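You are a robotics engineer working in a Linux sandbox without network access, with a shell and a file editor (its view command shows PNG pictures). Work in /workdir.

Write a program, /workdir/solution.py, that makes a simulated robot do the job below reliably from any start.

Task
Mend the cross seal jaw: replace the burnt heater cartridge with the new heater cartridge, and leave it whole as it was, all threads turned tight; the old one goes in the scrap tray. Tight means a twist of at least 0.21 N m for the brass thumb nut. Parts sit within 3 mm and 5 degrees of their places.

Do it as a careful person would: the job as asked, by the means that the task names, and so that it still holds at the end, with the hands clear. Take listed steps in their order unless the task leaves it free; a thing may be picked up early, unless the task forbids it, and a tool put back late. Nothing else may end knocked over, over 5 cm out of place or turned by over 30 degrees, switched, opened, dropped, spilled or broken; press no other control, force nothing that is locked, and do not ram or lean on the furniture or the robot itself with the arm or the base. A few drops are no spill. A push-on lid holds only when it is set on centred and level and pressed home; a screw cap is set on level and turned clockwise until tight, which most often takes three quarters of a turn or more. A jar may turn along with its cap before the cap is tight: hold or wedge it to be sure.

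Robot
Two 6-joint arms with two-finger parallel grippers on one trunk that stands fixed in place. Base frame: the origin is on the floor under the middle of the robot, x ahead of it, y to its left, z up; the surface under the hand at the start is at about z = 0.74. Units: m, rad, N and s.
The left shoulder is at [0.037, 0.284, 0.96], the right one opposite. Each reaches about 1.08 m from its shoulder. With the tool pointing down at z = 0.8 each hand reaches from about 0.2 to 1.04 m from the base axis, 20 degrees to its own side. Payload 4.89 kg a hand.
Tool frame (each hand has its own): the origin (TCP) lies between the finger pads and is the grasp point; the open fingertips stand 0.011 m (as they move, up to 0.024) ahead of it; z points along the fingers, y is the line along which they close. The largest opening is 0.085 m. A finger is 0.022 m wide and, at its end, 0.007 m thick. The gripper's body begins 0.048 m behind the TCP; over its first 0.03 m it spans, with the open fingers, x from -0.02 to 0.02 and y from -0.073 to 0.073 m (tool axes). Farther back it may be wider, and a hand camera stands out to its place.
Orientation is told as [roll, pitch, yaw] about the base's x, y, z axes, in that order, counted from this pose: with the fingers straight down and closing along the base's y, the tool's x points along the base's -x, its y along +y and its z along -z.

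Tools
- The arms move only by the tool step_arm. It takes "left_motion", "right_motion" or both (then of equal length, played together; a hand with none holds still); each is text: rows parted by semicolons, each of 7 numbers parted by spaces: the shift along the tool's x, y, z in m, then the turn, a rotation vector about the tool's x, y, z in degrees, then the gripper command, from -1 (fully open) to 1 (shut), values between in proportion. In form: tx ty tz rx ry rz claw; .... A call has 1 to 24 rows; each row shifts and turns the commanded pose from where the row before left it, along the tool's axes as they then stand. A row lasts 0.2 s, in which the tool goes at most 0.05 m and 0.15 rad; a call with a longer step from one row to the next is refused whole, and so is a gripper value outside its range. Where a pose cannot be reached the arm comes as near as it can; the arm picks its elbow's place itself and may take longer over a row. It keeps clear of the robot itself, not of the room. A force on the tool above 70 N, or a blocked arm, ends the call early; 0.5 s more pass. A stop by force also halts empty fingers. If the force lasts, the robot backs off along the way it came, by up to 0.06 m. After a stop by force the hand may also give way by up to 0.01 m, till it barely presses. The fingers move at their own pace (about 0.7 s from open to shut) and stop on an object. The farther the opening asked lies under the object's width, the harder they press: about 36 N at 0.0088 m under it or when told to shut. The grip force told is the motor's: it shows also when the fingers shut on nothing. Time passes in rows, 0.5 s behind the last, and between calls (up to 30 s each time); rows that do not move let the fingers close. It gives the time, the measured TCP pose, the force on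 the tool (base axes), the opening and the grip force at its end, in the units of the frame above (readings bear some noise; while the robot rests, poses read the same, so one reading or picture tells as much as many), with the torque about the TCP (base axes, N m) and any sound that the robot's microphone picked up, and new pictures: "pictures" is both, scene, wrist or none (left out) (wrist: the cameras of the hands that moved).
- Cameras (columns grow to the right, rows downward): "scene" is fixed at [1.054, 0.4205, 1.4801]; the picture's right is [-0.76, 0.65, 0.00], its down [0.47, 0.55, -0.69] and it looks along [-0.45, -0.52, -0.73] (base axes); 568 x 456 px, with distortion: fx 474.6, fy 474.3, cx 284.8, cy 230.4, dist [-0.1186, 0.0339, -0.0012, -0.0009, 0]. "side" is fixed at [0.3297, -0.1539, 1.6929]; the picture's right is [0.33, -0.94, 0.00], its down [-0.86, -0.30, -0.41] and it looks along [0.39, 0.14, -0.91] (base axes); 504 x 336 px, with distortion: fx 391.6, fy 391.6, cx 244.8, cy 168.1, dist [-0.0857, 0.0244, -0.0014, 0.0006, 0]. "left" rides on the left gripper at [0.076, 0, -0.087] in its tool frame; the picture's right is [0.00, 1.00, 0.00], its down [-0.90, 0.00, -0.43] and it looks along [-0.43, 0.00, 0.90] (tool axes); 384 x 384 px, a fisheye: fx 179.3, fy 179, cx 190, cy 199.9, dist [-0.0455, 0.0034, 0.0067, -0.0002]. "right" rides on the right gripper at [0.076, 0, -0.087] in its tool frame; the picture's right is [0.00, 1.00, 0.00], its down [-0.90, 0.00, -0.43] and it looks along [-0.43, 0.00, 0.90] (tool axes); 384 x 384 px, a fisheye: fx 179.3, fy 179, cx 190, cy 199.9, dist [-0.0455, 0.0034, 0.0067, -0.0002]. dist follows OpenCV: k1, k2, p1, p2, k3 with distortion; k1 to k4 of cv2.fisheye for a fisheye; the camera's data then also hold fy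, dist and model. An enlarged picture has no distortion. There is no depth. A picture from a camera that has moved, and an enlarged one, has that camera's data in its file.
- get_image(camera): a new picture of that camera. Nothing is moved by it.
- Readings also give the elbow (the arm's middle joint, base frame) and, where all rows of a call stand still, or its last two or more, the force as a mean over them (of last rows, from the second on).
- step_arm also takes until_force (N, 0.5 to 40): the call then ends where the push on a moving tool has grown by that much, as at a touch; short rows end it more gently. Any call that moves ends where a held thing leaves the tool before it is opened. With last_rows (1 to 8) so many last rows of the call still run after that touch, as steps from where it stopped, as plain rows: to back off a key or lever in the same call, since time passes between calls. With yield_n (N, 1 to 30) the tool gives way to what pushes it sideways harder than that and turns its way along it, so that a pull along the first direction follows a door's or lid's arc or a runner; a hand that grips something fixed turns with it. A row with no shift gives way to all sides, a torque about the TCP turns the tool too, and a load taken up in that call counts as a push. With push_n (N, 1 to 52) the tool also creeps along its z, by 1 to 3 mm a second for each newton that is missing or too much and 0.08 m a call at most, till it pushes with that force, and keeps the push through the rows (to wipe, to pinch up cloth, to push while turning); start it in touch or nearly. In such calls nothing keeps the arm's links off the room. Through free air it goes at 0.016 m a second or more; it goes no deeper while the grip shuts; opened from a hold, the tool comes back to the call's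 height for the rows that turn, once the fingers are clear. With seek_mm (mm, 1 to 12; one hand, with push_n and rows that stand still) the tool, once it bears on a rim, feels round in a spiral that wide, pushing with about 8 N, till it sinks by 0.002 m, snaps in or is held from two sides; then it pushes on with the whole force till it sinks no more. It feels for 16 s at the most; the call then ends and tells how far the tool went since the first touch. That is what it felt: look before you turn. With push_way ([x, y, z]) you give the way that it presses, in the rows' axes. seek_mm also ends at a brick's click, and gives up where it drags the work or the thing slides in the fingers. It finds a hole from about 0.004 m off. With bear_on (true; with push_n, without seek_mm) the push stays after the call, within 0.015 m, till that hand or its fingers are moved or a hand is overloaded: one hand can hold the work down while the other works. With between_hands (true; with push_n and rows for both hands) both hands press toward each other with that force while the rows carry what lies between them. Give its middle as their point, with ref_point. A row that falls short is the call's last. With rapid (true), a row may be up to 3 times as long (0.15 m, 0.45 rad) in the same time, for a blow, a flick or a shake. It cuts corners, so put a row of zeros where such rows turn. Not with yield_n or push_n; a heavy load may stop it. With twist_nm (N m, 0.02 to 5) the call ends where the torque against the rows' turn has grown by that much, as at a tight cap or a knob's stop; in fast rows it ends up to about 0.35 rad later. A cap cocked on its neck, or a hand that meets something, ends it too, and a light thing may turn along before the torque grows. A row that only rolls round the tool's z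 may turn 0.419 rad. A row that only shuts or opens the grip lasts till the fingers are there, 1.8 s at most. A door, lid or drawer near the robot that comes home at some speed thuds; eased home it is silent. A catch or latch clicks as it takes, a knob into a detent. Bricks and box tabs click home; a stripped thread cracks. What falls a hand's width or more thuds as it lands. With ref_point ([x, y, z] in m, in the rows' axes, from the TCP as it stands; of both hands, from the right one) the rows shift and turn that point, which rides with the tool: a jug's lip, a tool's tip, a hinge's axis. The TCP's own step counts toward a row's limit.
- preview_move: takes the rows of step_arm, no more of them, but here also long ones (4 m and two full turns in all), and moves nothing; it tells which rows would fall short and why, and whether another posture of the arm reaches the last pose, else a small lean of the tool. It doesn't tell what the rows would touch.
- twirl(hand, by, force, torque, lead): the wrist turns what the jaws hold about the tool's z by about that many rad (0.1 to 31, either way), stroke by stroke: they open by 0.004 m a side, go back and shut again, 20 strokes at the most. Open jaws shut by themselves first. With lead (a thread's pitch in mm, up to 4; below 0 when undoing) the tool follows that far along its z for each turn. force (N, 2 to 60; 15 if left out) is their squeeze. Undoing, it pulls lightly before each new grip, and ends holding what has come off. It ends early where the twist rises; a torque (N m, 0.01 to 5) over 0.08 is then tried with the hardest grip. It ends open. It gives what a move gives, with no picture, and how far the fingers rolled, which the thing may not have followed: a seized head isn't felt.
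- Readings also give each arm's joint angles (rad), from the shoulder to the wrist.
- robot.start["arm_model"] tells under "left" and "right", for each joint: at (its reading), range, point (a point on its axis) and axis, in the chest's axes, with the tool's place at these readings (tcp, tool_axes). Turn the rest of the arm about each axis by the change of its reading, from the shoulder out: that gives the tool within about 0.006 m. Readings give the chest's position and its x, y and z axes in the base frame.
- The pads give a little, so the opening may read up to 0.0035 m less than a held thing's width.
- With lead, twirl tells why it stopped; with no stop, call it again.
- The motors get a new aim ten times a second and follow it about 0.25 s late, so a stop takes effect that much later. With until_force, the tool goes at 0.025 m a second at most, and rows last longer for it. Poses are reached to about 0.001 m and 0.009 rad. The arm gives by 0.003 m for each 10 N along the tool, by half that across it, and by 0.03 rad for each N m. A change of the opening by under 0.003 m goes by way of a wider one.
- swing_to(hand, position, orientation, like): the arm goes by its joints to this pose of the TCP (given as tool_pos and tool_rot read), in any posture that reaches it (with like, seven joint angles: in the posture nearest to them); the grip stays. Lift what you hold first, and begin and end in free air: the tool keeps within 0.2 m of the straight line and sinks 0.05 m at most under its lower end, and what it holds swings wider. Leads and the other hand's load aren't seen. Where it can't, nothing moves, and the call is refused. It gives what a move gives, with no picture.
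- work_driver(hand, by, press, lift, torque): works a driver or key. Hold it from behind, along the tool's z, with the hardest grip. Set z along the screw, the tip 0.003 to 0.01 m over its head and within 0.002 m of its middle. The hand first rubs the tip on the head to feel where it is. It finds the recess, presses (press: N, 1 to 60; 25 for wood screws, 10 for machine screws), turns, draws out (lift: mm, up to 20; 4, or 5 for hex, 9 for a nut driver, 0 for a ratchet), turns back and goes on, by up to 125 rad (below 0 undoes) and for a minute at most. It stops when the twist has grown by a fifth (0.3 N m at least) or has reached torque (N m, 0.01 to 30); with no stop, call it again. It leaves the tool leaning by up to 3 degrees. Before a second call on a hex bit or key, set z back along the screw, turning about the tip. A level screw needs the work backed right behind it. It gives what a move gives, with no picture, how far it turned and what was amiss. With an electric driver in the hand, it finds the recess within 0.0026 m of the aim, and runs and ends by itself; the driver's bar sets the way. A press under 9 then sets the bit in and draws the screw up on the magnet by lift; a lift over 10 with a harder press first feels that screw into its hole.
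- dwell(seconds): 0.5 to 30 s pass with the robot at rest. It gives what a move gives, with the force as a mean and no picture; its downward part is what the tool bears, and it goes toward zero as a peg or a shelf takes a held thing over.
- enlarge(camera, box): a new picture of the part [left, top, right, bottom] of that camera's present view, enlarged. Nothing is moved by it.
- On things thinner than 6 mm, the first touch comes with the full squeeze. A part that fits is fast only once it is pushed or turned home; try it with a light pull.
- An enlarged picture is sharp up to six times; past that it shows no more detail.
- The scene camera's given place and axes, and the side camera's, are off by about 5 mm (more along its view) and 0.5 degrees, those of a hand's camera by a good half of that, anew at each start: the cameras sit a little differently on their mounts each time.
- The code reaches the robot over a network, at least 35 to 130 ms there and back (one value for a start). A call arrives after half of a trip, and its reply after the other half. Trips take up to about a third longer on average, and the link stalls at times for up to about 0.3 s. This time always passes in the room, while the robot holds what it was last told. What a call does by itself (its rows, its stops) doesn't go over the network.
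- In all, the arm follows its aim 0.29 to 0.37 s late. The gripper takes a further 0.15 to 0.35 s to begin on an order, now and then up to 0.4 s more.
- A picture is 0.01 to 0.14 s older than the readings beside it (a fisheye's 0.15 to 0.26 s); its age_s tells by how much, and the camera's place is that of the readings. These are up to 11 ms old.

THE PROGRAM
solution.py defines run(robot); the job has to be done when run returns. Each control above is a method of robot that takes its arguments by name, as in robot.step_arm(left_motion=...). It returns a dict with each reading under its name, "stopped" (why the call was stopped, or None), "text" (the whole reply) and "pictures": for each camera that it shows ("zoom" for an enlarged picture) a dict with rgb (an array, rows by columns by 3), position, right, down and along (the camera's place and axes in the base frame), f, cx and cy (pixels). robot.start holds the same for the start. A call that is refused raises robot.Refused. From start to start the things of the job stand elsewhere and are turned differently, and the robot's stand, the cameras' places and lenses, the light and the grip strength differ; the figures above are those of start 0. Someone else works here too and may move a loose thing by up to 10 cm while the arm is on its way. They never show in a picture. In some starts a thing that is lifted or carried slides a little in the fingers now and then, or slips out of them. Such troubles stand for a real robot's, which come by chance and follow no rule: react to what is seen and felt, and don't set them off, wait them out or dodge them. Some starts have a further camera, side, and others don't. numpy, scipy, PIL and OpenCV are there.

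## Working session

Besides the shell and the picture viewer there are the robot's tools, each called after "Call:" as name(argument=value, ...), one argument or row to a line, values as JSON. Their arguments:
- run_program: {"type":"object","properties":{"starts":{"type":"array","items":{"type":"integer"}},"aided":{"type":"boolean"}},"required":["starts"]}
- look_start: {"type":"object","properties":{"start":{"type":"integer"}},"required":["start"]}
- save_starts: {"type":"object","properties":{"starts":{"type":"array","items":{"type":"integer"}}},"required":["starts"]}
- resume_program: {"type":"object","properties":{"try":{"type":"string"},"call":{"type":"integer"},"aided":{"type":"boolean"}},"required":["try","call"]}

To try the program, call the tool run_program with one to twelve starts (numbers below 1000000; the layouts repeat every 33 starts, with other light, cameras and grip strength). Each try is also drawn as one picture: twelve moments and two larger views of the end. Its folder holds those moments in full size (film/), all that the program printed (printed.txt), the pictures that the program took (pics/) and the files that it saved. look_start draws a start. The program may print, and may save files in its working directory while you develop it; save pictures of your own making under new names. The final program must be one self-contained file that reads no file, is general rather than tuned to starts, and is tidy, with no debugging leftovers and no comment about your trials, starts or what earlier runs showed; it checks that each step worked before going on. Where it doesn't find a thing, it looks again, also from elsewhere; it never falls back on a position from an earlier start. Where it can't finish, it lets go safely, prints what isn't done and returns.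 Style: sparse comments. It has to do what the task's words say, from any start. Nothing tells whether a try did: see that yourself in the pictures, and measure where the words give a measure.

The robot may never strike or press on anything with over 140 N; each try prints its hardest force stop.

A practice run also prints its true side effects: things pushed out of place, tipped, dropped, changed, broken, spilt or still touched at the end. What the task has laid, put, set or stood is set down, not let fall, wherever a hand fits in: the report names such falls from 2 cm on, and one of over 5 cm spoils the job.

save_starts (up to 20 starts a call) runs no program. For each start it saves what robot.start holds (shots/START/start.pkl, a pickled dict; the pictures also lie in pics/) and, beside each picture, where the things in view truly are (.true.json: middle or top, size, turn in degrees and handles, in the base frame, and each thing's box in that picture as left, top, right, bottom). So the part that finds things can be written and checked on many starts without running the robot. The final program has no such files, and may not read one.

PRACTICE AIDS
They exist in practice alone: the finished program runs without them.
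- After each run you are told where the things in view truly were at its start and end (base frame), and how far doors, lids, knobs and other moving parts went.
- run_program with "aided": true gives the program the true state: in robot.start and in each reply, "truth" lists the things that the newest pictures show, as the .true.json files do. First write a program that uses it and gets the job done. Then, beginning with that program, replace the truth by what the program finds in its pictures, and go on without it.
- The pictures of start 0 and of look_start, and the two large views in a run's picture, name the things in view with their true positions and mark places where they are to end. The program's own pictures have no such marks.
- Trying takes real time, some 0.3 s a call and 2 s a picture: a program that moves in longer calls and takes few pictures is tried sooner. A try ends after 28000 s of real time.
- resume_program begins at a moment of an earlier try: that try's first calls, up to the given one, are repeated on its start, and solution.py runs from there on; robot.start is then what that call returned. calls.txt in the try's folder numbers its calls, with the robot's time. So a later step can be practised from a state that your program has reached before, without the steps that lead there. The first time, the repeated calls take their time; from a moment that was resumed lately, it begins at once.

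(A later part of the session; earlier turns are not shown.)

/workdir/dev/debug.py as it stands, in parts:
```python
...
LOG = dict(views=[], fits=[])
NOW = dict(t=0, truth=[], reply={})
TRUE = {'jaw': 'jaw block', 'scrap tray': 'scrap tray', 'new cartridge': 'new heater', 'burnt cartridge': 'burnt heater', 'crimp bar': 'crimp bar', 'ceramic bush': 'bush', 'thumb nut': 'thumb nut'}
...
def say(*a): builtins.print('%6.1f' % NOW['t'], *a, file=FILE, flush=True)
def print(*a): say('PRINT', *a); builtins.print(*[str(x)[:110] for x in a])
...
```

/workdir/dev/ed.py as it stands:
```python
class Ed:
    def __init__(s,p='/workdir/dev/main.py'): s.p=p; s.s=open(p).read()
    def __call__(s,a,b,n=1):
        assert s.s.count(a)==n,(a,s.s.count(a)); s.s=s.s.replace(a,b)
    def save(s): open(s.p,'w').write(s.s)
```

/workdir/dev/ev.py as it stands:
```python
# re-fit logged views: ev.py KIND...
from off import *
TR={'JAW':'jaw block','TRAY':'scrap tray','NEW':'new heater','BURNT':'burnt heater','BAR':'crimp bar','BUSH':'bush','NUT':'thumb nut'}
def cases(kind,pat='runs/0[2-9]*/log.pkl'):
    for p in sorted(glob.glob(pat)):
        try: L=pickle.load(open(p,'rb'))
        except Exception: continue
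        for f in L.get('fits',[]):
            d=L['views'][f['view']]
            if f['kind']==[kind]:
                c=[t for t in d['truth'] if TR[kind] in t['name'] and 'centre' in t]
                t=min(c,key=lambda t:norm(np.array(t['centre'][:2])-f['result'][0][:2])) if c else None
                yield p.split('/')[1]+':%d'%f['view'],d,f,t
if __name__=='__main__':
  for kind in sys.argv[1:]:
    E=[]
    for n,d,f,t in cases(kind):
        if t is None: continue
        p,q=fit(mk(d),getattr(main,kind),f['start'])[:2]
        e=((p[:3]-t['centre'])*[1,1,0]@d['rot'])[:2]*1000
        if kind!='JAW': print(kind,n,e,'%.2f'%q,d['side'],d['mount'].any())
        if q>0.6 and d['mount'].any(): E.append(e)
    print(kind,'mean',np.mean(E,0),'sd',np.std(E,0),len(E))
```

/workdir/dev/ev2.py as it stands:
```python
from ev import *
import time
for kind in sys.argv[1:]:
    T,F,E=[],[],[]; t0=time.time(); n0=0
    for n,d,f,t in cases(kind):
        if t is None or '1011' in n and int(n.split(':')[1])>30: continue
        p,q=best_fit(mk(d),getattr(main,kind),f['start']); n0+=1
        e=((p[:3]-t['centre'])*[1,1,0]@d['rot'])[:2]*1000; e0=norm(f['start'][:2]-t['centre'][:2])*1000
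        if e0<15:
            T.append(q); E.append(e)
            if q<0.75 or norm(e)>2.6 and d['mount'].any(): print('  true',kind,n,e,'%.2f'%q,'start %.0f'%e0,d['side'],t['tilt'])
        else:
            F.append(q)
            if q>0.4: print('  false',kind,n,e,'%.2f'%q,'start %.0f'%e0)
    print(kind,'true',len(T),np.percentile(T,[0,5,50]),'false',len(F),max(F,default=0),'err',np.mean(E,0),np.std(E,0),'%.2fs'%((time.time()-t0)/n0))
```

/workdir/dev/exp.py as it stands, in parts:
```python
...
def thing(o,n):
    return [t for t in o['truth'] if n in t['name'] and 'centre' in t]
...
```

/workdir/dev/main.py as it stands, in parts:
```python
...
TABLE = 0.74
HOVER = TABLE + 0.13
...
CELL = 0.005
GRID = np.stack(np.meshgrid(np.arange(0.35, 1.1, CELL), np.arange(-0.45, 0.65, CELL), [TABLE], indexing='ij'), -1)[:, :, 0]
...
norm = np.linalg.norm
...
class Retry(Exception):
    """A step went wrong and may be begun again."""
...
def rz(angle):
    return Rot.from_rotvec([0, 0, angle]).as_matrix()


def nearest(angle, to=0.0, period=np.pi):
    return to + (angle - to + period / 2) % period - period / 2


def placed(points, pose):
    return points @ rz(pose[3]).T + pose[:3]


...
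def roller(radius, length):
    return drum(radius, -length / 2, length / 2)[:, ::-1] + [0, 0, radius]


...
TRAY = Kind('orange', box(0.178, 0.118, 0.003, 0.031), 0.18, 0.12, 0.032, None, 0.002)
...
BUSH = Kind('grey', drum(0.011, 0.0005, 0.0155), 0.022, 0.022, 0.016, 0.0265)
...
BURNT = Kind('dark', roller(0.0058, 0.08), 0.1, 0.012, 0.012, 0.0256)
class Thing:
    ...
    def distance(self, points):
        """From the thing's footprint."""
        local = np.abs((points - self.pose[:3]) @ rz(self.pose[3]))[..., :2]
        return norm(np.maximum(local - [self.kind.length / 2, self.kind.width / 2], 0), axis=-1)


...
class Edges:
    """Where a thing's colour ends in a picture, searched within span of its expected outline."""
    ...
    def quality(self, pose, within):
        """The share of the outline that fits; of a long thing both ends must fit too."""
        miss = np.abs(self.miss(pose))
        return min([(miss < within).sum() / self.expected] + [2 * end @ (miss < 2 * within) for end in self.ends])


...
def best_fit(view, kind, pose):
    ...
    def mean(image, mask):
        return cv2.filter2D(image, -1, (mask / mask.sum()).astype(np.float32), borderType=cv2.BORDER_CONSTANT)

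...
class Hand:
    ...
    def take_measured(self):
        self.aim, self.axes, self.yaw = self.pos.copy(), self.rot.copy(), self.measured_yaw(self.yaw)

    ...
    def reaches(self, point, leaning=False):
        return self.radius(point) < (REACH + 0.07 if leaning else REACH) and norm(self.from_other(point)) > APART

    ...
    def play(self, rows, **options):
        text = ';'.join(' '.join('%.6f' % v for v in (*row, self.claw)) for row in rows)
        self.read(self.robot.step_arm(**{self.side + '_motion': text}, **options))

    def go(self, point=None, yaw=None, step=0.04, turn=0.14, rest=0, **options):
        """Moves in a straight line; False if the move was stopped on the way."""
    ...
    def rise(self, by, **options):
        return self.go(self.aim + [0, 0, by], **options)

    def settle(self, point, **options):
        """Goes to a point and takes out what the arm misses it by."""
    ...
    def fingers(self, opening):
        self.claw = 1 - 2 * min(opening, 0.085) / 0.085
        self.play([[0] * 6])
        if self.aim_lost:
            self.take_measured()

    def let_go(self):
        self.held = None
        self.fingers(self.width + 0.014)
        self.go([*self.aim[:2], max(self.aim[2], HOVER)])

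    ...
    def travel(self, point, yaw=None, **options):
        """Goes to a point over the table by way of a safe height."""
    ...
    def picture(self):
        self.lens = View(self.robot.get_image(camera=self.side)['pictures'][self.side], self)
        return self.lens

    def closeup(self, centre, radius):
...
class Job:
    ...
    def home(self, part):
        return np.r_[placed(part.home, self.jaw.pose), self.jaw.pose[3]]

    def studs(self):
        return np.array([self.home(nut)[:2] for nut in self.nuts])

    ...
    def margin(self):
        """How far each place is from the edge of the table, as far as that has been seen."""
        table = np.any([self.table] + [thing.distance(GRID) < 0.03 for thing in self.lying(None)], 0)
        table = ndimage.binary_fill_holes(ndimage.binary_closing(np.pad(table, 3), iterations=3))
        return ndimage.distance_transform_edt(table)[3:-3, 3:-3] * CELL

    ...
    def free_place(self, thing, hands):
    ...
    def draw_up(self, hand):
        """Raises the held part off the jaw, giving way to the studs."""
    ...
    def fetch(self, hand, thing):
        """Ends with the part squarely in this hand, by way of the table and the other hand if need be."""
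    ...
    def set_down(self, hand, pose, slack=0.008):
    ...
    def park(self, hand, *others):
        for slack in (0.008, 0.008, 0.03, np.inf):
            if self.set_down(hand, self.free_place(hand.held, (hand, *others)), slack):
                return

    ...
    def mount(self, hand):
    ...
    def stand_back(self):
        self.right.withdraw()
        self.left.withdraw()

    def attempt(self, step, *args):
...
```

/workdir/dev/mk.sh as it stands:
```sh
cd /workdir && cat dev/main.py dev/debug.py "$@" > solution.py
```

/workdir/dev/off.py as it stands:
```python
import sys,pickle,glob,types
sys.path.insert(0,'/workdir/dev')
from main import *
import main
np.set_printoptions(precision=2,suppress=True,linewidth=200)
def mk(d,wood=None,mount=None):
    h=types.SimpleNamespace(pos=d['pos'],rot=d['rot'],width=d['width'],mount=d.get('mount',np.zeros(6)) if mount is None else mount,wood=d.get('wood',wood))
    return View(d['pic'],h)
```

```bash
cd /workdir; awk '/== scrap/,/== put_on new/' runs/028_start1014/log.txt | cut -c1-200; echo; awk '/== scrap/,/== put_on new/' runs/028_start1012/log.txt | cut -c1-200; echo;  awk '/== put_on new/,/== put_on crimp/' runs/028_start1004/log.txt | cut -c1-200; echo; grep -h "SLID\|sink False\|REJECT\|STOP" runs/028*/log.txt | cut -c1-200
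```

```text
 366.9 == scrap
 369.4  see v22 jaw (0.838 0.148 -12) q 0.99 moved 0.1 err [ 0.2 -0.1] -0.0 tilt 0 
 382.7  lifted burnt cartridge w 0.0125 off [-1.   0.  28.3] in hand [-2.6  0.6 21.5] tilt 1
 393.2  down True (0.740 -0.015)
 401.3  see v23 burnt cartridge (0.729 -0.016 -11) q 0.89 moved 10.9 err [12. -2.] 0.3 tilt 0 
 403.5  see v24 burnt cartridge (0.728 -0.016 -11) q 0.77 moved 0.9 err [12.9 -2. ] 0.5 tilt 0 
 416.8  shut right [728.3 -15.6 765.4] 0.0125 [-0.1 -0.2 -0.1]
 418.6  lifted burnt cartridge w 0.0125 off [ 0.1 -0.  25.4] in hand [-12.7   0.   19.4] tilt 0
 423.1    MOVED burnt heater cartridge [729.  -3. 850.] 90.0 -> [ 870. -213.  751.] 87.0 tilt 162 hand at 169 mm step_arm
 423.1    STOP stopped in row 10 (right hand): the held thing left the tool; the commanded pose is now the measured one
 424.5 PRINT the burnt cartridge slipped out of the fingers; trying again
 426.4  see v25 burnt cartridge (0.846 -0.201 89) q 0.00 moved 0.0 err [-11.6  24.4] 2.7 tilt 162 REJECTED
 439.3  see v27 burnt cartridge (0.871 -0.230 87) q 0.94 moved 7.4 err [16.7 -0.7] 0.1 tilt 162 
 441.8  see v28 burnt cartridge (0.871 -0.228 86) q 0.44 moved 2.0 err [14.7 -1.4] -0.0 tilt 162 REJECTED
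 453.2  see v30 burnt cartridge (0.872 -0.213 86) q 0.94 moved 4.0 err [ 0.3 -1.8] -0.1 tilt 162 
 455.1  see v31 burnt cartridge (0.872 -0.213 86) q 0.99 moved 0.2 err [ 0.1 -1.6] -0.1 tilt 162 
 467.3  shut right [ 871.6 -213.7  768.2] 0.0124 [-1.   0.3  6.3]
 469.1  lifted burnt cartridge w 0.0124 off [-0.5  0.  28.2] in hand [ 0.3 -0.  18.3] tilt 150
 471.0  see v32 scrap tray (0.847 -0.202 89) q 0.89 moved 0.4 err [ 0.5 -1.9] -0.2 tilt 0 
 480.3  down True (0.847 -0.202)
 482.2  see v33 scrap tray (0.839 -0.201 89) q 0.94 moved 7.8 err [ 1.4 -2.1] -0.1 tilt 0 
 484.2  see v34 scrap tray (0.839 -0.202 89) q 0.94 moved 0.3 err [ 1.6 -2. ] -0.0 tilt 0 
 484.2 == put_on new cartridge

 372.3 == scrap
 374.8  see v24 jaw (0.823 0.069 -65) q 0.99 moved 0.1 err [ 0.8 -0.3] -0.1 tilt 0 
 390.6  lifted burnt cartridge w 0.0121 off [-0.  -0.  28.3] in hand [-0.5 -0.  21.8] tilt 0
 401.4  down True (0.595 -0.045)
 412.1  see v25 burnt cartridge (0.596 -0.046 -65) q 1.00 moved 2.4 err [-1.9 -1.3] -0.2 tilt 0 
 423.9  shut right [595.3 -46.1 765.4] 0.0125 [0.1 0.1 0.4]
 426.0    STOP stopped in row 5 (right hand): the held thing left the tool; the commanded pose is now the measured one
 427.6 PRINT the burnt cartridge slipped out of the fingers; trying again
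 429.3  see v26 burnt cartridge (0.594 -0.047 -65) q 1.00 moved 1.6 err [-2.3 -0.7] 0.3 tilt 5 
 439.0  shut right [595.1 -47.4 765.5] 0.0126 [ 0.1 -0.   0. ]
 440.8  lifted burnt cartridge w 0.0126 off [ 0.3 -0.  25.5] in hand [ 1.9  0.5 18.9] tilt 5
 446.3  see v27 scrap tray (0.846 -0.198 89) q 0.89 moved 0.6 err [-1.7 -1.3] -0.3 tilt 0 
 456.2  down True (0.846 -0.198)
 458.1  see v28 scrap tray (0.847 -0.198 89) q 0.94 moved 0.4 err [-1.7 -1.7] -0.2 tilt 0 
 458.1 == put_on new cartridge

 446.6 == put_on new cartridge
 458.8  see v26 new cartridge (0.769 0.117 93) q 0.84 moved 0.2 err [-0.9  0.7] 0.6 tilt 0 
 470.6  shut left [769.1 117.3 765.3] 0.0125 [-0.2  0.2  0. ]
 472.4  lifted new cartridge w 0.0125 off [ 0.4 -0.  25.3] in hand [ 1.5 -0.1 18.6] tilt 1
 474.5  see v27 jaw (0.850 0.085 89) q 0.99 moved 0.2 err [ 0.3 -0.4] -0.4 tilt 0 
 483.3  sink True dz 0.5 F [ 0.7 -1.6  2.8] in hand [ 1.2  0.2 19.4] tilt 1
 496.5  tap 0.7881 +4.1 F [ 0.4 -0.4 -0.2]
 496.5 PRINT the new cartridge does not sit right; trying again
 498.3  see v28 jaw (0.850 0.085 89) q 0.99 moved 0.0 err [ 0.3 -0.4] -0.5 tilt 0 
 511.3  lifted new cartridge w 0.0124 off [-0.5 -0.  28.5] in hand [ 1.4 -0.3 20.3] tilt 2
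 522.0  down True (0.665 -0.030)
 524.6  see v29 new cartridge (0.664 -0.031 89) q 1.00 moved 0.9 err [-0.6  0.1] 0.3 tilt 0 
 535.5  shut left [663.4 -31.3 765.3] 0.0125 [-0.2  0.1 -0.2]
 537.3  lifted new cartridge w 0.0125 off [ 0.1 -0.  25.3] in hand [ 0.8  0.3 19.1] tilt 2
 540.1  see v30 jaw (0.850 0.085 89) q 1.00 moved 0.1 err [ 0.3 -0.2] -0.3 tilt 0 
 546.9  sink True dz 0.4 F [1.8 0.4 3.4] in hand [ 0.7 -0.3 19.3] tilt 2
 560.4  tap 0.7841 +0.1 F [ 0.5 -0.4 -0.3]
 570.1  tap 0.7844 +0.4 F [ 0.   0.5 -0.7]
 570.1 == put_on crimp bar

 726.0  sink False dz 5.6 F [-0.2  0.2 -0.5] in hand [ 0.9  0.5 17.2] tilt 2
 734.9  sink False dz 5.3 F [0.2 0.3 0.1] in hand [ 1.1 -0.1 16.9] tilt 3
 491.8  see v30 crimp bar (0.537 0.094 68) q 0.00 moved 2.8 err [82.5 14.2] -0.4 tilt 0 REJECTED
 529.1  sink False dz 44.0 F [-0.2  0.  -2.6] in hand [ 1.4  0.1 17.1] tilt 0
 539.8  sink False dz 44.6 F [ 0.1  0.2 -4.8] in hand [ 1.1 -0.1 17.7] tilt 0
 546.6  see v32 ceramic bush (0.631 -0.080 -50) q 0.00 moved 0.0 err [-62.4  77.1] 0.0 tilt 0 REJECTED
 623.5  sink False dz 4.9 F [-0.4  0.1 -0.5] in hand [-0.  -0.1 17.3] tilt 3
  65.8  see v14 new cartridge (0.834 0.284 61) q 0.00 moved 3.9 err [27.3  5.3] 0.6 tilt 0 REJECTED
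  74.9  see v15 new cartridge (0.845 0.061 -70) q 0.20 moved 3.8 err [-240.5  -54.7] 48.6 tilt 0 REJECTED
 426.0    STOP stopped in row 5 (right hand): the held thing left the tool; the commanded pose is now the measured one
 434.1  see v26 new cartridge (0.691 0.256 48) q 0.00 moved 0.0 err [53.2 38.9] -0.8 tilt 156 REJECTED
 735.3    STOP stopped in row 5 (left hand): the held thing left the tool; the commanded pose is now the measured one
 423.1    STOP stopped in row 10 (right hand): the held thing left the tool; the commanded pose is now the measured one
 426.4  see v25 burnt cartridge (0.846 -0.201 89) q 0.00 moved 0.0 err [-11.6  24.4] 2.7 tilt 162 REJECTED
 441.8  see v28 burnt cartridge (0.871 -0.228 86) q 0.44 moved 2.0 err [14.7 -1.4] -0.0 tilt 162 REJECTED
  64.0  see v14 new cartridge (0.982 -0.021 -14) q 0.00 moved 5.1 err [-208.4 -339.8] 77.7 tilt 0 REJECTED
 586.9  sink False dz 12.4 F [-0.3  0.4  2.2] in hand [ 1.  -0.  18.5] tilt 0
 596.5  sink False dz 30.2 F [ 0.1 -0.   0.2] in hand [ 1.1 -0.5 18.3] tilt 0
 706.9  sink False dz 6.1 F [-0.1 -0.2  0.1] in hand [-1.3  0.3 17. ] tilt 0
  65.3  see v14 new cartridge (0.821 0.161 -66) q 0.67 moved 10.2 err [-183.2 -162.9] -37.0 tilt 0 REJECTED
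  72.1  see v15 new cartridge (0.828 0.425 -29) q 0.00 moved 5.9 err [ 46.3 -15.5] -0.1 tilt 0 REJECTED
 355.8    SLID crimp bar [ 0.8 -0.3 18.3] -> [ 0.6  0.  22.5] tilt 0 w 0.0339
 754.1  sink False dz 5.7 F [-0.6  0.1  0.4] in hand [-0.2  0.  17.3] tilt 0
```

```bash
cd /workdir; for s in 1010 1013 1011; do echo "## $s"; grep -B6 -A8 "PRINT the" runs/028_start$s/log.txt | cut -c1-190; done
```

```text
## 1010
 448.3  tap 0.7843 +0.3 F [-0.5 -0.1  0.4]
 457.3  tap 0.7842 +0.2 F [0.1 0.4 0.6]
 457.3 == put_on crimp bar
 460.0  see v28 crimp bar (0.540 0.093 68) q 0.97 moved 0.5 err [-0.6  0.3] 0.4 tilt 0 
 465.0    MOVED ribbed crimp bar [540.  92. 748.] -112.0 -> [564. 134. 748.] -112.0 tilt 0 hand at 67 mm step_arm
 467.0    MOVED ribbed crimp bar [564. 134. 748.] -112.0 -> [581. 165. 748.] -111.0 tilt 0 hand at 88 mm step_arm
 467.0 PRINT the fingers met something on the way to the crimp bar; trying again
 472.3  see v29 jaw (0.740 0.053 40) q 0.99 moved 0.0 err [0.4 0.8] 0.4 tilt 0 
 480.7  tap 0.7840 -0.0 F [ 0.8 -0.6 -0.6]
 489.1  tap 0.7843 +0.3 F [ 0.  -0.2 -0.3]
 491.8  see v30 crimp bar (0.537 0.094 68) q 0.00 moved 2.8 err [82.5 14.2] -0.4 tilt 0 REJECTED
 502.4  see v32 crimp bar (0.581 0.166 68) q 0.96 moved 3.6 err [-0.7  0.1] -0.1 tilt 0 
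 504.3  see v33 crimp bar (0.581 0.166 68) q 0.99 moved 0.3 err [-1.  0.] -0.1 tilt 0 
 514.9  shut left [580.9 166.6 766.1] 0.0338 [ 0.3 -0.1  0.5]
 516.6  lifted crimp bar w 0.0338 off [ 0.4 -0.  26.1] in hand [ 1.6 -0.  17. ] tilt 0
## 1013
 405.7  see v24 scrap tray (0.745 -0.204 90) q 0.88 moved 0.2 err [4.4 0.1] 0.0 tilt 0 
 405.7 == put_on new cartridge
 417.3  see v25 new cartridge (0.691 0.256 48) q 1.00 moved 0.3 err [-1.2  0.4] -0.8 tilt 0 
 422.5    MOVED new heater cartridge [690. 255. 746.] -131.0 -> [729. 273. 747.] -131.0 tilt 40 hand at 64 mm step_arm
 424.4    MOVED new heater cartridge [729. 273. 747.] -131.0 -> [755. 270. 747.] -131.0 tilt 156 hand at 69 mm step_arm
 427.6  shut left [690.5 256.1 766.2] 0.0 [-0.2  0.1  0.2]
 428.9 PRINT the fingers missed the new cartridge; trying again
 434.1  see v26 new cartridge (0.691 0.256 48) q 0.00 moved 0.0 err [53.2 38.9] -0.8 tilt 156 REJECTED
 445.8  see v28 new cartridge (0.755 0.271 48) q 1.00 moved 0.6 err [-0.7  0.1] -0.7 tilt 156 
 447.8  see v29 new cartridge (0.755 0.271 48) q 1.00 moved 0.1 err [-0.9  0.1] -0.8 tilt 156 
 458.0  shut left [755.4 270.6 766.7] 0.013 [-0.1  0.   0.1]
 459.7  lifted new cartridge w 0.013 off [-0.1  0.  26.7] in hand [ 0.7 -0.3 19.8] tilt 155
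 462.4  see v30 jaw (0.728 0.046 67) q 0.99 moved 0.1 err [-0.3  0. ] -0.1 tilt 0 
 471.8  sink True dz 0.2 F [-0.9  0.5  3.9] in hand [ 0.4  0.  20.1] tilt 155
 484.6  tap 0.7840 -0.0 F [ 0.6  0.3 -0.7]
--
 706.2  tight z 0.8298
 718.8  tap 0.8230 -0.0 F [-0.1 -0.9 -0.9]
 718.8 == put_on thumb nut
 721.3  see v39 thumb nut (0.654 0.144 68) q 1.00 moved 1.4 err [-0.2  1.2] 0.0 tilt 0 
 733.0  shut left [653.7 143.2 766.2] 0.0299 [-0.1  0.   0.4]
 735.3    STOP stopped in row 5 (left hand): the held thing left the tool; the commanded pose is now the measured one
 736.8 PRINT the thumb nut slipped out of the fingers; trying again
 738.5  see v40 thumb nut (0.649 0.146 68) q 1.00 moved 4.7 err [-0.2  1.4] 0.0 tilt 0 
 749.5  shut left [648.3 145.3 765.7] 0.0297 [ 0.3 -0.   0.2]
 751.3  lifted thumb nut w 0.0297 off [-0.6 -0.  25.7] in hand [-0.4  0.2 17.4] tilt 0
 753.4  see v41 jaw (0.728 0.046 67) q 0.98 moved 0.5 err [ 0.  -0.1] -0.2 tilt 0 
 767.2  sink True dz -0.7 F [-2.  -1.   3.6] in hand [-0.2 -0.3 17.2] tilt 0
 773.6  fast True
 852.3  tight z 0.8302
 864.8  tap 0.8228 -0.2 F [-0.6  0.1 -0.3]
## 1011
 512.5  lifted ceramic bush w 0.022 off [-0.7  0.  26.8] in hand [-0.8 -0.  18.5] tilt 0
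 514.6  see v30 jaw (0.664 0.045 -50) q 0.99 moved 0.5 err [0.  0.4] 0.2 tilt 0 
 521.6  sink True dz -0.2 F [-0.9  0.5  4.4] in hand [-0.3 -0.2 18.6] tilt 0
 525.3 == put_on ceramic bush
 527.8  see v31 ceramic bush (0.631 -0.080 -50) q 1.00 moved 1.0 err [0.1 0.2] 0.0 tilt 0 
 540.2  shut left [631.4 -79.2 766.9] 0.0001 [-0.1 -0.2  0.2]
 541.7 PRINT the fingers missed the ceramic bush; trying again
 546.6  see v32 ceramic bush (0.631 -0.080 -50) q 0.00 moved 0.0 err [-62.4  77.1] 0.0 tilt 0 REJECTED
 554.0  see v34 ceramic bush (0.533 -0.079 0) q 1.00 moved 1.4 err [-0.9  0.6] 0.0 tilt 0 
 555.9  see v35 ceramic bush (0.533 -0.079 0) q 1.00 moved 0.4 err [-1.2  0.8] 0.0 tilt 0 
 566.3  shut left [533.3 -79.1 766. ] 0.0222 [ 0.1 -0.   0.2]
 568.0  lifted ceramic bush w 0.0222 off [ 0. -0. 26.] in hand [ 1.3  0.2 18.2] tilt 0
 572.0  see v36 jaw (0.664 0.046 -50) q 0.96 moved 0.3 err [0.4 0.4] 0.1 tilt 0 
 580.0  sink True dz -0.0 F [-1.1  0.2  4.4] in hand [ 0.6 -0.5 18. ] tilt 0
 583.9 == put_on thumb nut
```

```bash
cd /workdir; grep -c SOUND runs/02[3-8]*/log.txt | grep -v ":0"; grep -h SOUND runs/0*/log.txt | head; grep -rl "thud" runs/*/printed.txt runs/*/log.txt 2>/dev/null | head; for f in $(grep -l "slipped" runs/02[2-8]*/log.txt); do echo "# $f"; grep -B4 "slipped" $f | grep -v "MOVED ceramic" | cut -c1-170; done
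```

```text
# runs/023_start110/log.txt
 407.5  see v21 new cartridge (0.637 0.045 36) q 0.82 moved 0.3 err [ 0.5 -0.1] -0.1 tilt 0 
 420.4  shut left [635.8  43.9 768.6] 0.0124 [ 0.2  0.1 -0.1]
 422.1  lifted new cartridge w 0.0124 off [-1.2  0.  28.6] in hand [-1.  -0.3 22.3] tilt 1
 424.1    MOVED new heater cartridge [638.  44. 848.] -143.0 -> [637.  43. 747.] 164.0 tilt 4 hand at 123 mm step_arm
 424.1 PRINT the new cartridge slipped out of the fingers; trying again
# runs/023_start38/log.txt
 348.1  down True (0.735 0.330)
 348.1 == scrap
 350.0  see v25 jaw (0.707 0.210 -45) q 0.97 moved 0.3 err [-0.  -0.3] 0.8 tilt 0 
 363.1    STOP stopped in row 11 (left hand): the held thing left the tool; the commanded pose is now the measured one
 363.1 PRINT the burnt cartridge slipped out of the fingers; trying again
# runs/026_start1014/log.txt
 644.3    MOVED brass thumb nut [768. 157. 842.] -23.0 -> [757. 162. 821.] -25.0 tilt 0 hand at 60 mm step_arm
 644.3    STOP stopped in row 3 (left hand): the held thing left the tool; the commanded pose is now the measured one
 645.8 PRINT the thumb nut slipped out of the fingers
# runs/026_start994/log.txt
 493.1  tap 0.7522 None F [-0.4  0.2  0.3]
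 493.1  felt burnt cartridge [680.2 129.2 740.2  66. ] {'name': 'burnt heater cartridge', 'centre': [0.68, 0.13, 0.746], 'size': [0.1, 0.012, 0.012], 'yaw': -113.0, 'tilt
 508.8  shut right [681.3 126.8 765.5] 0.0124 [-0.   0.1 -0.1]
 511.2    STOP stopped in row 10 (right hand): the held thing left the tool; the commanded pose is now the measured one
 512.5 PRINT the burnt cartridge slipped out of the fingers; trying again
# runs/026_start997/log.txt
 621.2    MOVED brass thumb nut [854. 299. 749.] 27.0 -> [830. 308. 748.] 22.0 tilt 0 hand at 124 mm step_arm
 621.2    STOP stopped in row 5 (left hand): the held thing left the tool; the commanded pose is now the measured one
 622.8 PRINT the thumb nut slipped out of the fingers; trying again
# runs/026_start999/log.txt
 485.7  down True (0.765 -0.010)
 485.7 == take_off crimp bar
 488.2  see v39 jaw (0.806 0.164 -76) q 0.99 moved 0.3 err [-0.2 -0.7] 0.3 tilt 0 
 500.3    STOP stopped in row 10 (left hand): the held thing left the tool; the commanded pose is now the measured one
 502.0 PRINT the crimp bar slipped out of the fingers; trying again
 506.0  see v40 jaw (0.806 0.164 -76) q 0.99 moved 0.1 err [-0.3 -0.6] 0.3 tilt 0 
 520.2    STOP stopped in row 10 (left hand): the held thing left the tool; the commanded pose is now the measured one
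 521.7 PRINT the crimp bar slipped out of the fingers; trying again
--
 552.6  see v42 jaw (0.806 0.164 -76) q 0.99 moved 0.3 err [ 0.  -0.6] 0.3 tilt 0 
 565.2  lifted burnt cartridge w 0.0125 off [ 0.1 -0.  28.3] in hand [ 0.1 -0.1 21.9] tilt 1
 568.3    MOVED burnt heater cartridge [723. 145. 793.] -77.0 -> [663.  23. 747.] -70.0 tilt 76 hand at 81 mm step_arm
 570.0    MOVED burnt heater cartridge [663.  23. 747.] -70.0 -> [657.  21. 747.] -70.0 tilt 16 hand at 81 mm step_arm
 570.0 PRINT the burnt cartridge slipped out of the fingers; trying again
# runs/028_start1012/log.txt
 401.4  down True (0.595 -0.045)
 412.1  see v25 burnt cartridge (0.596 -0.046 -65) q 1.00 moved 2.4 err [-1.9 -1.3] -0.2 tilt 0 
 423.9  shut right [595.3 -46.1 765.4] 0.0125 [0.1 0.1 0.4]
 426.0    STOP stopped in row 5 (right hand): the held thing left the tool; the commanded pose is now the measured one
 427.6 PRINT the burnt cartridge slipped out of the fingers; trying again
# runs/028_start1013/log.txt
 718.8 == put_on thumb nut
 721.3  see v39 thumb nut (0.654 0.144 68) q 1.00 moved 1.4 err [-0.2  1.2] 0.0 tilt 0 
 733.0  shut left [653.7 143.2 766.2] 0.0299 [-0.1  0.   0.4]
 735.3    STOP stopped in row 5 (left hand): the held thing left the tool; the commanded pose is now the measured one
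 736.8 PRINT the thumb nut slipped out of the fingers; trying again
# runs/028_start1014/log.txt
 416.8  shut right [728.3 -15.6 765.4] 0.0125 [-0.1 -0.2 -0.1]
 418.6  lifted burnt cartridge w 0.0125 off [ 0.1 -0.  25.4] in hand [-12.7   0.   19.4] tilt 0
 423.1    MOVED burnt heater cartridge [729.  -3. 850.] 90.0 -> [ 870. -213.  751.] 87.0 tilt 162 hand at 169 mm step_arm
 423.1    STOP stopped in row 10 (right hand): the held thing left the tool; the commanded pose is now the measured one
 424.5 PRINT the burnt cartridge slipped out of the fingers; trying again
```

View /workdir/runs/028_start1014/film.png

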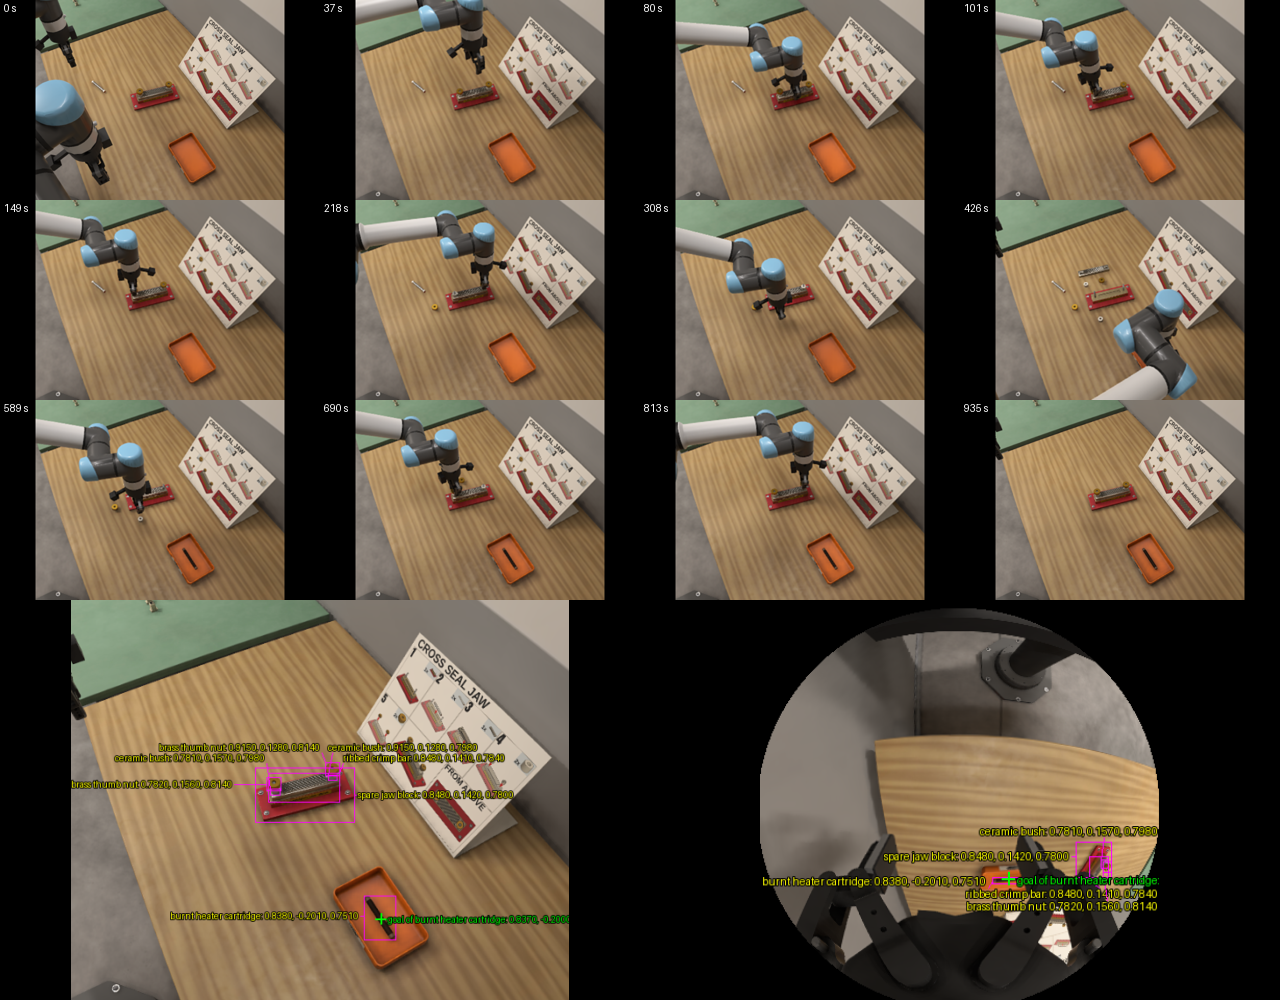

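```bash
cd /workdir/dev; cat > /tmp/e5.py <<'E'
from ed import Ed
rep=Ed()
rep('''1e-7 if view.calibrated or kind.length < 0.05 else 0.003''','''1e-7 if view.calibrated or kind.width < 0.05 else 0.003''')
rep('''    return np.array([*pose[:2], z, pose[3]]), found.quality(pose, kind.blur)
''','''    return np.array([*pose[:2], z, pose[3]]), Edges(view, kind, pose, 2 * kind.blur).quality(pose, kind.blur)
''')
rep('''roller(0.0058, 0.08), 0.1, 0.012, 0.012, 0.0256)''','''roller(0.0058, 0.08), 0.1, 0.012, 0.012, 0.0256, 0.002)''')
rep.save()
E
PYTHONPATH=. python3 /tmp/e5.py; cd ..; cat > dev/t12.py <<'E'
from ev import *
for L in (0.078,0.080,0.082,0.084):
    K=BURNT._replace(body=roller(0.0058,L)); Q=[];E=[];F=[]
    for n,d,f,t in cases('BURNT'):
        if t is None: continue
        p,q=best_fit(mk(d),K,f['start']); e0=norm(f['start'][:2]-t['centre'][:2])*1000
        ax=rz(np.radians(t['yaw']))[:,0]; e=((p[:3]-t['centre'])*[1,1,0]@d['rot'])[:2]*1000
        if e0<15:
            Q.append(q);E.append(e)
            if L==0.080 and (q<0.8 or norm(e)>3.5): print('   ',n,e,'%.2f'%q,d['side'],'start %.0f'%e0)
        else: F.append(q)
    print(L,np.percentile(Q,[0,10,50]),np.mean(E,0),np.std(E,0),np.abs(E).max(0),'false',np.sort(F)[-3:])
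E
python3 dev/t12.py; python3 dev/ev2.py NEW NUT BUSH BAR TRAY JAW
```

```text
0.078 [0.44 0.77 0.94] [ 0.28 -0.28] [3.22 1.25] [13.64  3.99] false [0.4  0.44 0.52]
    020_start0:21 [0.48 0.53] 0.76 right start 1
    020_start0:22 [0.34 0.62] 0.79 right start 1
    020_start0:23 [0.58 0.38] 0.78 right start 1
    020_start0:25 [0.51 0.27] 0.77 right start 1
    026_start1005:19 [-5.97 -2.12] 1.00 right start 0
    026_start1005:20 [-5.62 -2.17] 1.00 right start 6
    026_start1011:19 [-3.91 -2.04] 0.99 right start 1
    026_start993:19 [-2.96  2.11] 0.91 right start 1
    026_start994:22 [ 8.34 -0.58] 0.44 right start 3
    026_start997:19 [-2.87  2.4 ] 1.00 right start 1
    028_start1004:23 [-3.65  0.19] 1.00 right start 1
    028_start1010:22 [ 3.99 -0.86] 1.00 right start 1
    028_start1011:22 [-4.64 -1.21] 0.99 right start 1
    028_start1012:25 [-3.9  -1.34] 1.00 right start 1
    028_start1012:26 [-4.24 -0.75] 1.00 right start 2
    028_start1014:24 [-0.7  -1.81] 0.72 right start 12
    028_start1014:27 [12.6  -0.72] 0.44 right start 9
    028_start998:22 [-5.22 -4.  ] 0.95 right start 0
0.08 [0.44 0.77 0.99] [-0.63 -0.28] [3.2  1.25] [12.6  4. ] false [0.4  0.4  0.44]
0.082 [0.44 0.77 0.99] [-1.39 -0.29] [3.19 1.25] [11.59  4.01] false [0.44 0.44 0.5 ]
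0.084 [0.44 0.71 0.95] [-1.8  -0.29] [3.45 1.26] [10.58  4.04] false [0.44 0.44 0.5 ]
  true NEW 023_start110:23 [ 9.21 -0.4 ] 0.00 start 9 left 4
  true NEW 026_start994:13 [-1.02  1.07] 0.72 start 3 left 0
  false NEW 026_start999:13 [-309.32 -580.49] 0.44 start 665
  true NEW 026_start999:19 [-1.58 -0.7 ] 0.00 start 3 left 0
  false NEW 026_start999:28 [-253.61 -150.7 ] 0.61 start 301
  false NEW 028_start999:14 [-193.33 -161.97] 0.44 start 249
NEW true 81 [0.   0.84 1.  ] false 20 0.60625 err [-0.59  0.32] [1.23 0.65] 0.36s
NUT true 51 [0.97 0.99 1.  ] false 6 0.3625 err [0.17 0.23] [0.49 0.43] 0.23s
BUSH true 51 [1. 1. 1.] false 1 0.0 err [0.09 0.18] [0.47 0.4 ] 0.16s
BAR true 33 [0.89 0.91 0.97] false 1 0.0 err [-0.2   0.05] [0.49 0.39] 0.18s
  true TRAY 024_start35:23 [ 0.74 -1.19] 0.65 start 9 left 0
TRAY true 83 [0.65 0.86 0.91] false 3 0.35 err [ 1.08 -0.74] [2.32 1.67] 0.45s
JAW true 402 [0.9  0.94 0.98] false 0 0 err [ 0.12 -0.24] [0.73 0.72] 0.13s
```

```bash
cd /workdir/dev; cat > /tmp/e6.py <<'E'
from ed import Ed
rep=Ed()
rep('''from contextlib import suppress
''','''from contextlib import suppress
from itertools import permutations
''')
rep('''HOVER = TABLE + 0.13
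''','''HOVER = TABLE + 0.13
LOW = TABLE + 0.044
''')
rep('''        self.pose, self.askew, self.missed = None, False, []

''','''        self.pose, self.askew, self.missed = None, False, []
        self.slim = kind.width < 0.02

    def goes_low(self):
        """A cartridge is held by the very fingertips, so it is carried just over the block and round the studs."""
        return self.slim and not self.askew

''')
rep('''        hand.travel([*point[:2], HOVER + (0.05 if kind is TRAY else 0)], yaw, rest=4)
''','''        if hand.held:
            self.carry(hand, point, yaw, rest=4)
        else:
            hand.travel([*point[:2], HOVER + (0.05 if kind is TRAY else 0)], yaw, rest=4)
''')
rep('''        hand.fingers(width + 0.013)
        hand.go([*point[:2], HOVER])
''','''        hand.fingers(width + (0.013 if hand.mount.any() else 0.026))
        hand.go([*point[:2], HOVER])
''')
rep('''        if thing.askew or thing.fitted and width < 0.02:''','''        if thing.askew or thing.fitted and thing.slim:''')
rep('''    def lift(self, hand, thing):
        hand.held, hand.grasped = thing, hand.width
        if thing.fitted and thing.kind.width < 0.02:
            hand.rise(0.016, step=0.008)
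        else:
            if thing.fitted or thing.askew:
                self.draw_up(hand)
            hand.go([*hand.aim[:2], HOVER], step=0.025)
        thing.fitted = False
''','''    def hoist(self, hand, guided=True):
        if hand.held.goes_low():
            hand.go([*hand.aim[:2], LOW + hand.offset[2]], step=0.01)
        elif hand.aim[2] < HOVER - 0.005:
            if guided:
                self.draw_up(hand)
            hand.go([*hand.aim[:2], HOVER], step=0.025)

    def lift(self, hand, thing):
        hand.held, hand.grasped = thing, hand.width
        self.hoist(hand, thing.fitted or thing.askew)
        thing.fitted = False
''')
rep('''        rolls = thing.kind.width < 0.02
        ways = [rz(thing.pose[3] + turn)[:, 1] for turn in np.linspace(0, 2 * np.pi, 2 if rolls else 8, endpoint=False)]
''','''        ways = [rz(thing.pose[3] + turn)[:, 1] for turn in np.arange(0, 6, np.pi if thing.slim else np.pi / 4)]
''')
rep('''[0.008] * 4 if rolls else''','''[0.008] * 4 if thing.slim else''')
a=rep.s.index('    def carry(self'); b=rep.s.index('    def set_down(')
rep.s=rep.s[:a]+'''    def route(self, hand, goal):
        """The shortest way round the studs; None if there is none."""
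        corners = placed(np.array([[x, y, 0] for x in (-0.15, 0, 0.15) for y in (-0.075, 0.075)]), self.jaw.pose)
        table = GRID[self.margin() > 0.06]
        corners = [point[:2] for point in corners if hand.reaches(point) and among(table, point)]
        ways = [np.array([hand.aim[:2], *via, goal[:2]]) for n in range(4) for via in permutations(corners, n)]
        clear = [w for w in ways if norm(np.linspace(w[:-1], w[1:], 30)[..., None, :] - self.studs(), axis=-1).min() > 0.061]
        return min(clear, key=lambda w: norm(np.diff(w, axis=0), axis=1).sum() + 0.01 * len(w), default=None)

    def carry(self, hand, goal, yaw, **options):
        """Brings the held part over a place."""
        way = self.route(hand, goal) if hand.held.goes_low() else None
        if way is None:
            return hand.travel([*goal[:2], HOVER], yaw, **options)
        self.hoist(hand)
        for point in way[1:]:
            if not hand.go([*point, hand.aim[2]], yaw, step=0.025, **options):
                raise Retry('the way of the %s was blocked' % hand.held.name)

'''+rep.s[b:]
rep('''        self.carry(hand, pose)
''','''        self.carry(hand, pose, pose[3])
''')
rep('''                  if (norm(table - pose[:3], axis=-1) < CELL).any()
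''','''                  if among(table, pose)
''')
rep('''def box(length''','''def among(cells, point):
    return (norm(cells[..., :2] - point[:2], axis=-1) < CELL).any()


def box(length''')
rep('''            low = hand.aim[2] < HOVER - 0.005
            if hand.held:
                if low:
                    self.draw_up(hand)
                    hand.go([*hand.aim[:2], HOVER])
                self.park(hand)
            elif low:
                hand.let_go()
''','''            if hand.held:
                self.hoist(hand)
                self.park(hand)
            elif hand.aim[2] < HOVER - 0.005:
                hand.let_go()
''')
rep('''            hand.settle([*point[:2], entry + 0.008], step=0.008)
''','''            hand.settle([*point[:2], entry + 0.008], step=0.008)
''')
rep.save()
E
PYTHONPATH=. python3 /tmp/e6.py; python3 -c "import main"; grep -n "def mount" -A22 main.py; grep -n "def insert" -A16 main.py
```

```text
872:    def mount(self, hand):
873-        thing = hand.held
874-        self.look(hand, self.jaw, thing.home)
875-        if not hand.reaches(self.home(thing)):
876-            raise Retry('the jaw is out of reach')
877-        hand.go(yaw=nearest(self.jaw.pose[3], hand.yaw))
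878-        if thing.kind is NUT:
879-            hand.wind(STROKE / 2)
880-            self.insert(hand, STUD_TOP, thing.home[2] + THREAD, 0.0035)
881-            hand.roll(-STROKE, -PITCH * STROKE / (2 * np.pi))
882-            if not self.is_fast(hand):
883-                raise Retry('the thumb nut did not take the thread')
884-            hand.held, thing.fitted = None, True
885-            self.screw_down(hand)
886-        else:
887-            self.insert(hand, BLOCK_TOP if thing is self.new else STUD_TOP, thing.home[2], 0.0075)
888-            hand.bear(0)
889-            thing.fitted = True
890-        hand.let_go()
891-
892-    def screw_down(self, hand):
893-        for _ in range(8):
894-            self.regrip(hand, STROKE / 2)
858:    def insert(self, hand, entry, seat, slack):
859-        """Feels the held part into its place on the jaw; entry and seat are heights of its underside."""
860-        thing = hand.held
861-        aim = self.home(thing)[:3] - hand.rot @ hand.offset
862-        entry, seat = (TABLE + z + hand.offset[2] for z in (entry, seat))
863-        hand.go([*aim[:2], min(hand.aim[2], entry + 0.02)], step=0.02)
864-        for x, y in PROBES:
865-            point = aim + hand.rot @ [x / 1000, y / 1000, 0]
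866-            hand.settle([*point[:2], entry + 0.008], step=0.008)
867-            if self.sink(hand, max(seat, TABLE + BLOCK_TOP + TIP), slack):
868-                return
869-            hand.go([*hand.aim[:2], entry + 0.009], step=0.006)
870-        raise Retry('the %s did not go into its place' % thing.name)
871-
872-    def mount(self, hand):
873-        thing = hand.held
874-        self.look(hand, self.jaw, thing.home)
```

```bash
cd /workdir; cat > dev/x_drop.py <<'E'

def truth_near(job, thing, near):
    job.left.picture()
    used = [t.pose[:2] if not t.fitted else job.home(t)[:2] for t in job.parts if t is not thing and t.kind is thing.kind]
    c = [t for t in NOW['truth'] if TRUE[thing.name] in t['name'] and 'centre' in t]
    if len(c) > 1: c.remove(min(c, key=lambda t: norm(np.array(t['centre'][:2]) - used[0])))
    return c[0] if c else None

def _run(robot):
    job = Job(robot); h = job.left
    job.attempt(job.survey)
    rng = np.random.default_rng(int(job.jaw.pose[0] * 1e5))
    for thing in (*job.nuts, *job.bushes, job.bar):
        for k in range(5):
            job.fetch(h, thing)
            if k == 0:
                a = rng.uniform(0, 6.28); h.go(h.aim + rng.uniform(0.005, 0.04) * rz(a)[:, 0])
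            else:
                p = job.free_place(thing, (h,)); h.travel([*p[:2], HOVER])
            at = h.pos.copy(); h.held = None; thing.fitted = False
            h.claw = 1 - 2 * (h.width + 0.006) / 0.085
            v = rng.normal(size=2) * (0.012 if k % 2 else 0.0)
            h.play([[v[0], v[1], 0, 0, 0, 0]] * 4 + [[0] * 6] * 8); h.take_measured()
            h.travel([*at[:2], 1.0], 0, rest=10)
            t = truth_near(job, thing, at)
            if t is None: say('DROP', thing.name, k, 'unseen'); break
            c = np.array(t['centre']); thing.pose = np.r_[c[:2], TABLE, nearest(np.radians(t['yaw']))]
            local = (c - job.jaw.pose[:3]) @ rz(job.jaw.pose[3])
            say('DROP', thing.name, k, 'moved %.0f' % (norm(c[:2] - at[:2]) * 1000), 'z %.0f' % ((c[2] - TABLE) * 1000), 'tilt', t['tilt'], 'yaw', t['yaw'], 'jaw xy', local[:2] * 1000, 'view', len(LOG['views']))
            plain = (t['tilt'] < 3 or thing.kind is BUSH and t['tilt'] > 177) and c[2] < TABLE + 0.0095 and job.jaw.distance(c) > 0.025
            if not plain:
                for yaw in (0, 1.0):
                    h.travel([*c[:2], HOVER], yaw, rest=4); h.closeup(np.r_[c[:2], TABLE], np.hypot(thing.kind.length, thing.kind.width) / 2 + 0.02)
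                h.travel([c[0] + 0.076, c[1], HOVER], 0, rest=4); h.closeup(np.r_[c[:2], TABLE], np.hypot(thing.kind.length, thing.kind.width) / 2 + 0.02)
                break
    job.stand_back()
E
sh dev/mk.sh dev/x_drop.py
```

```text
(no output)
```

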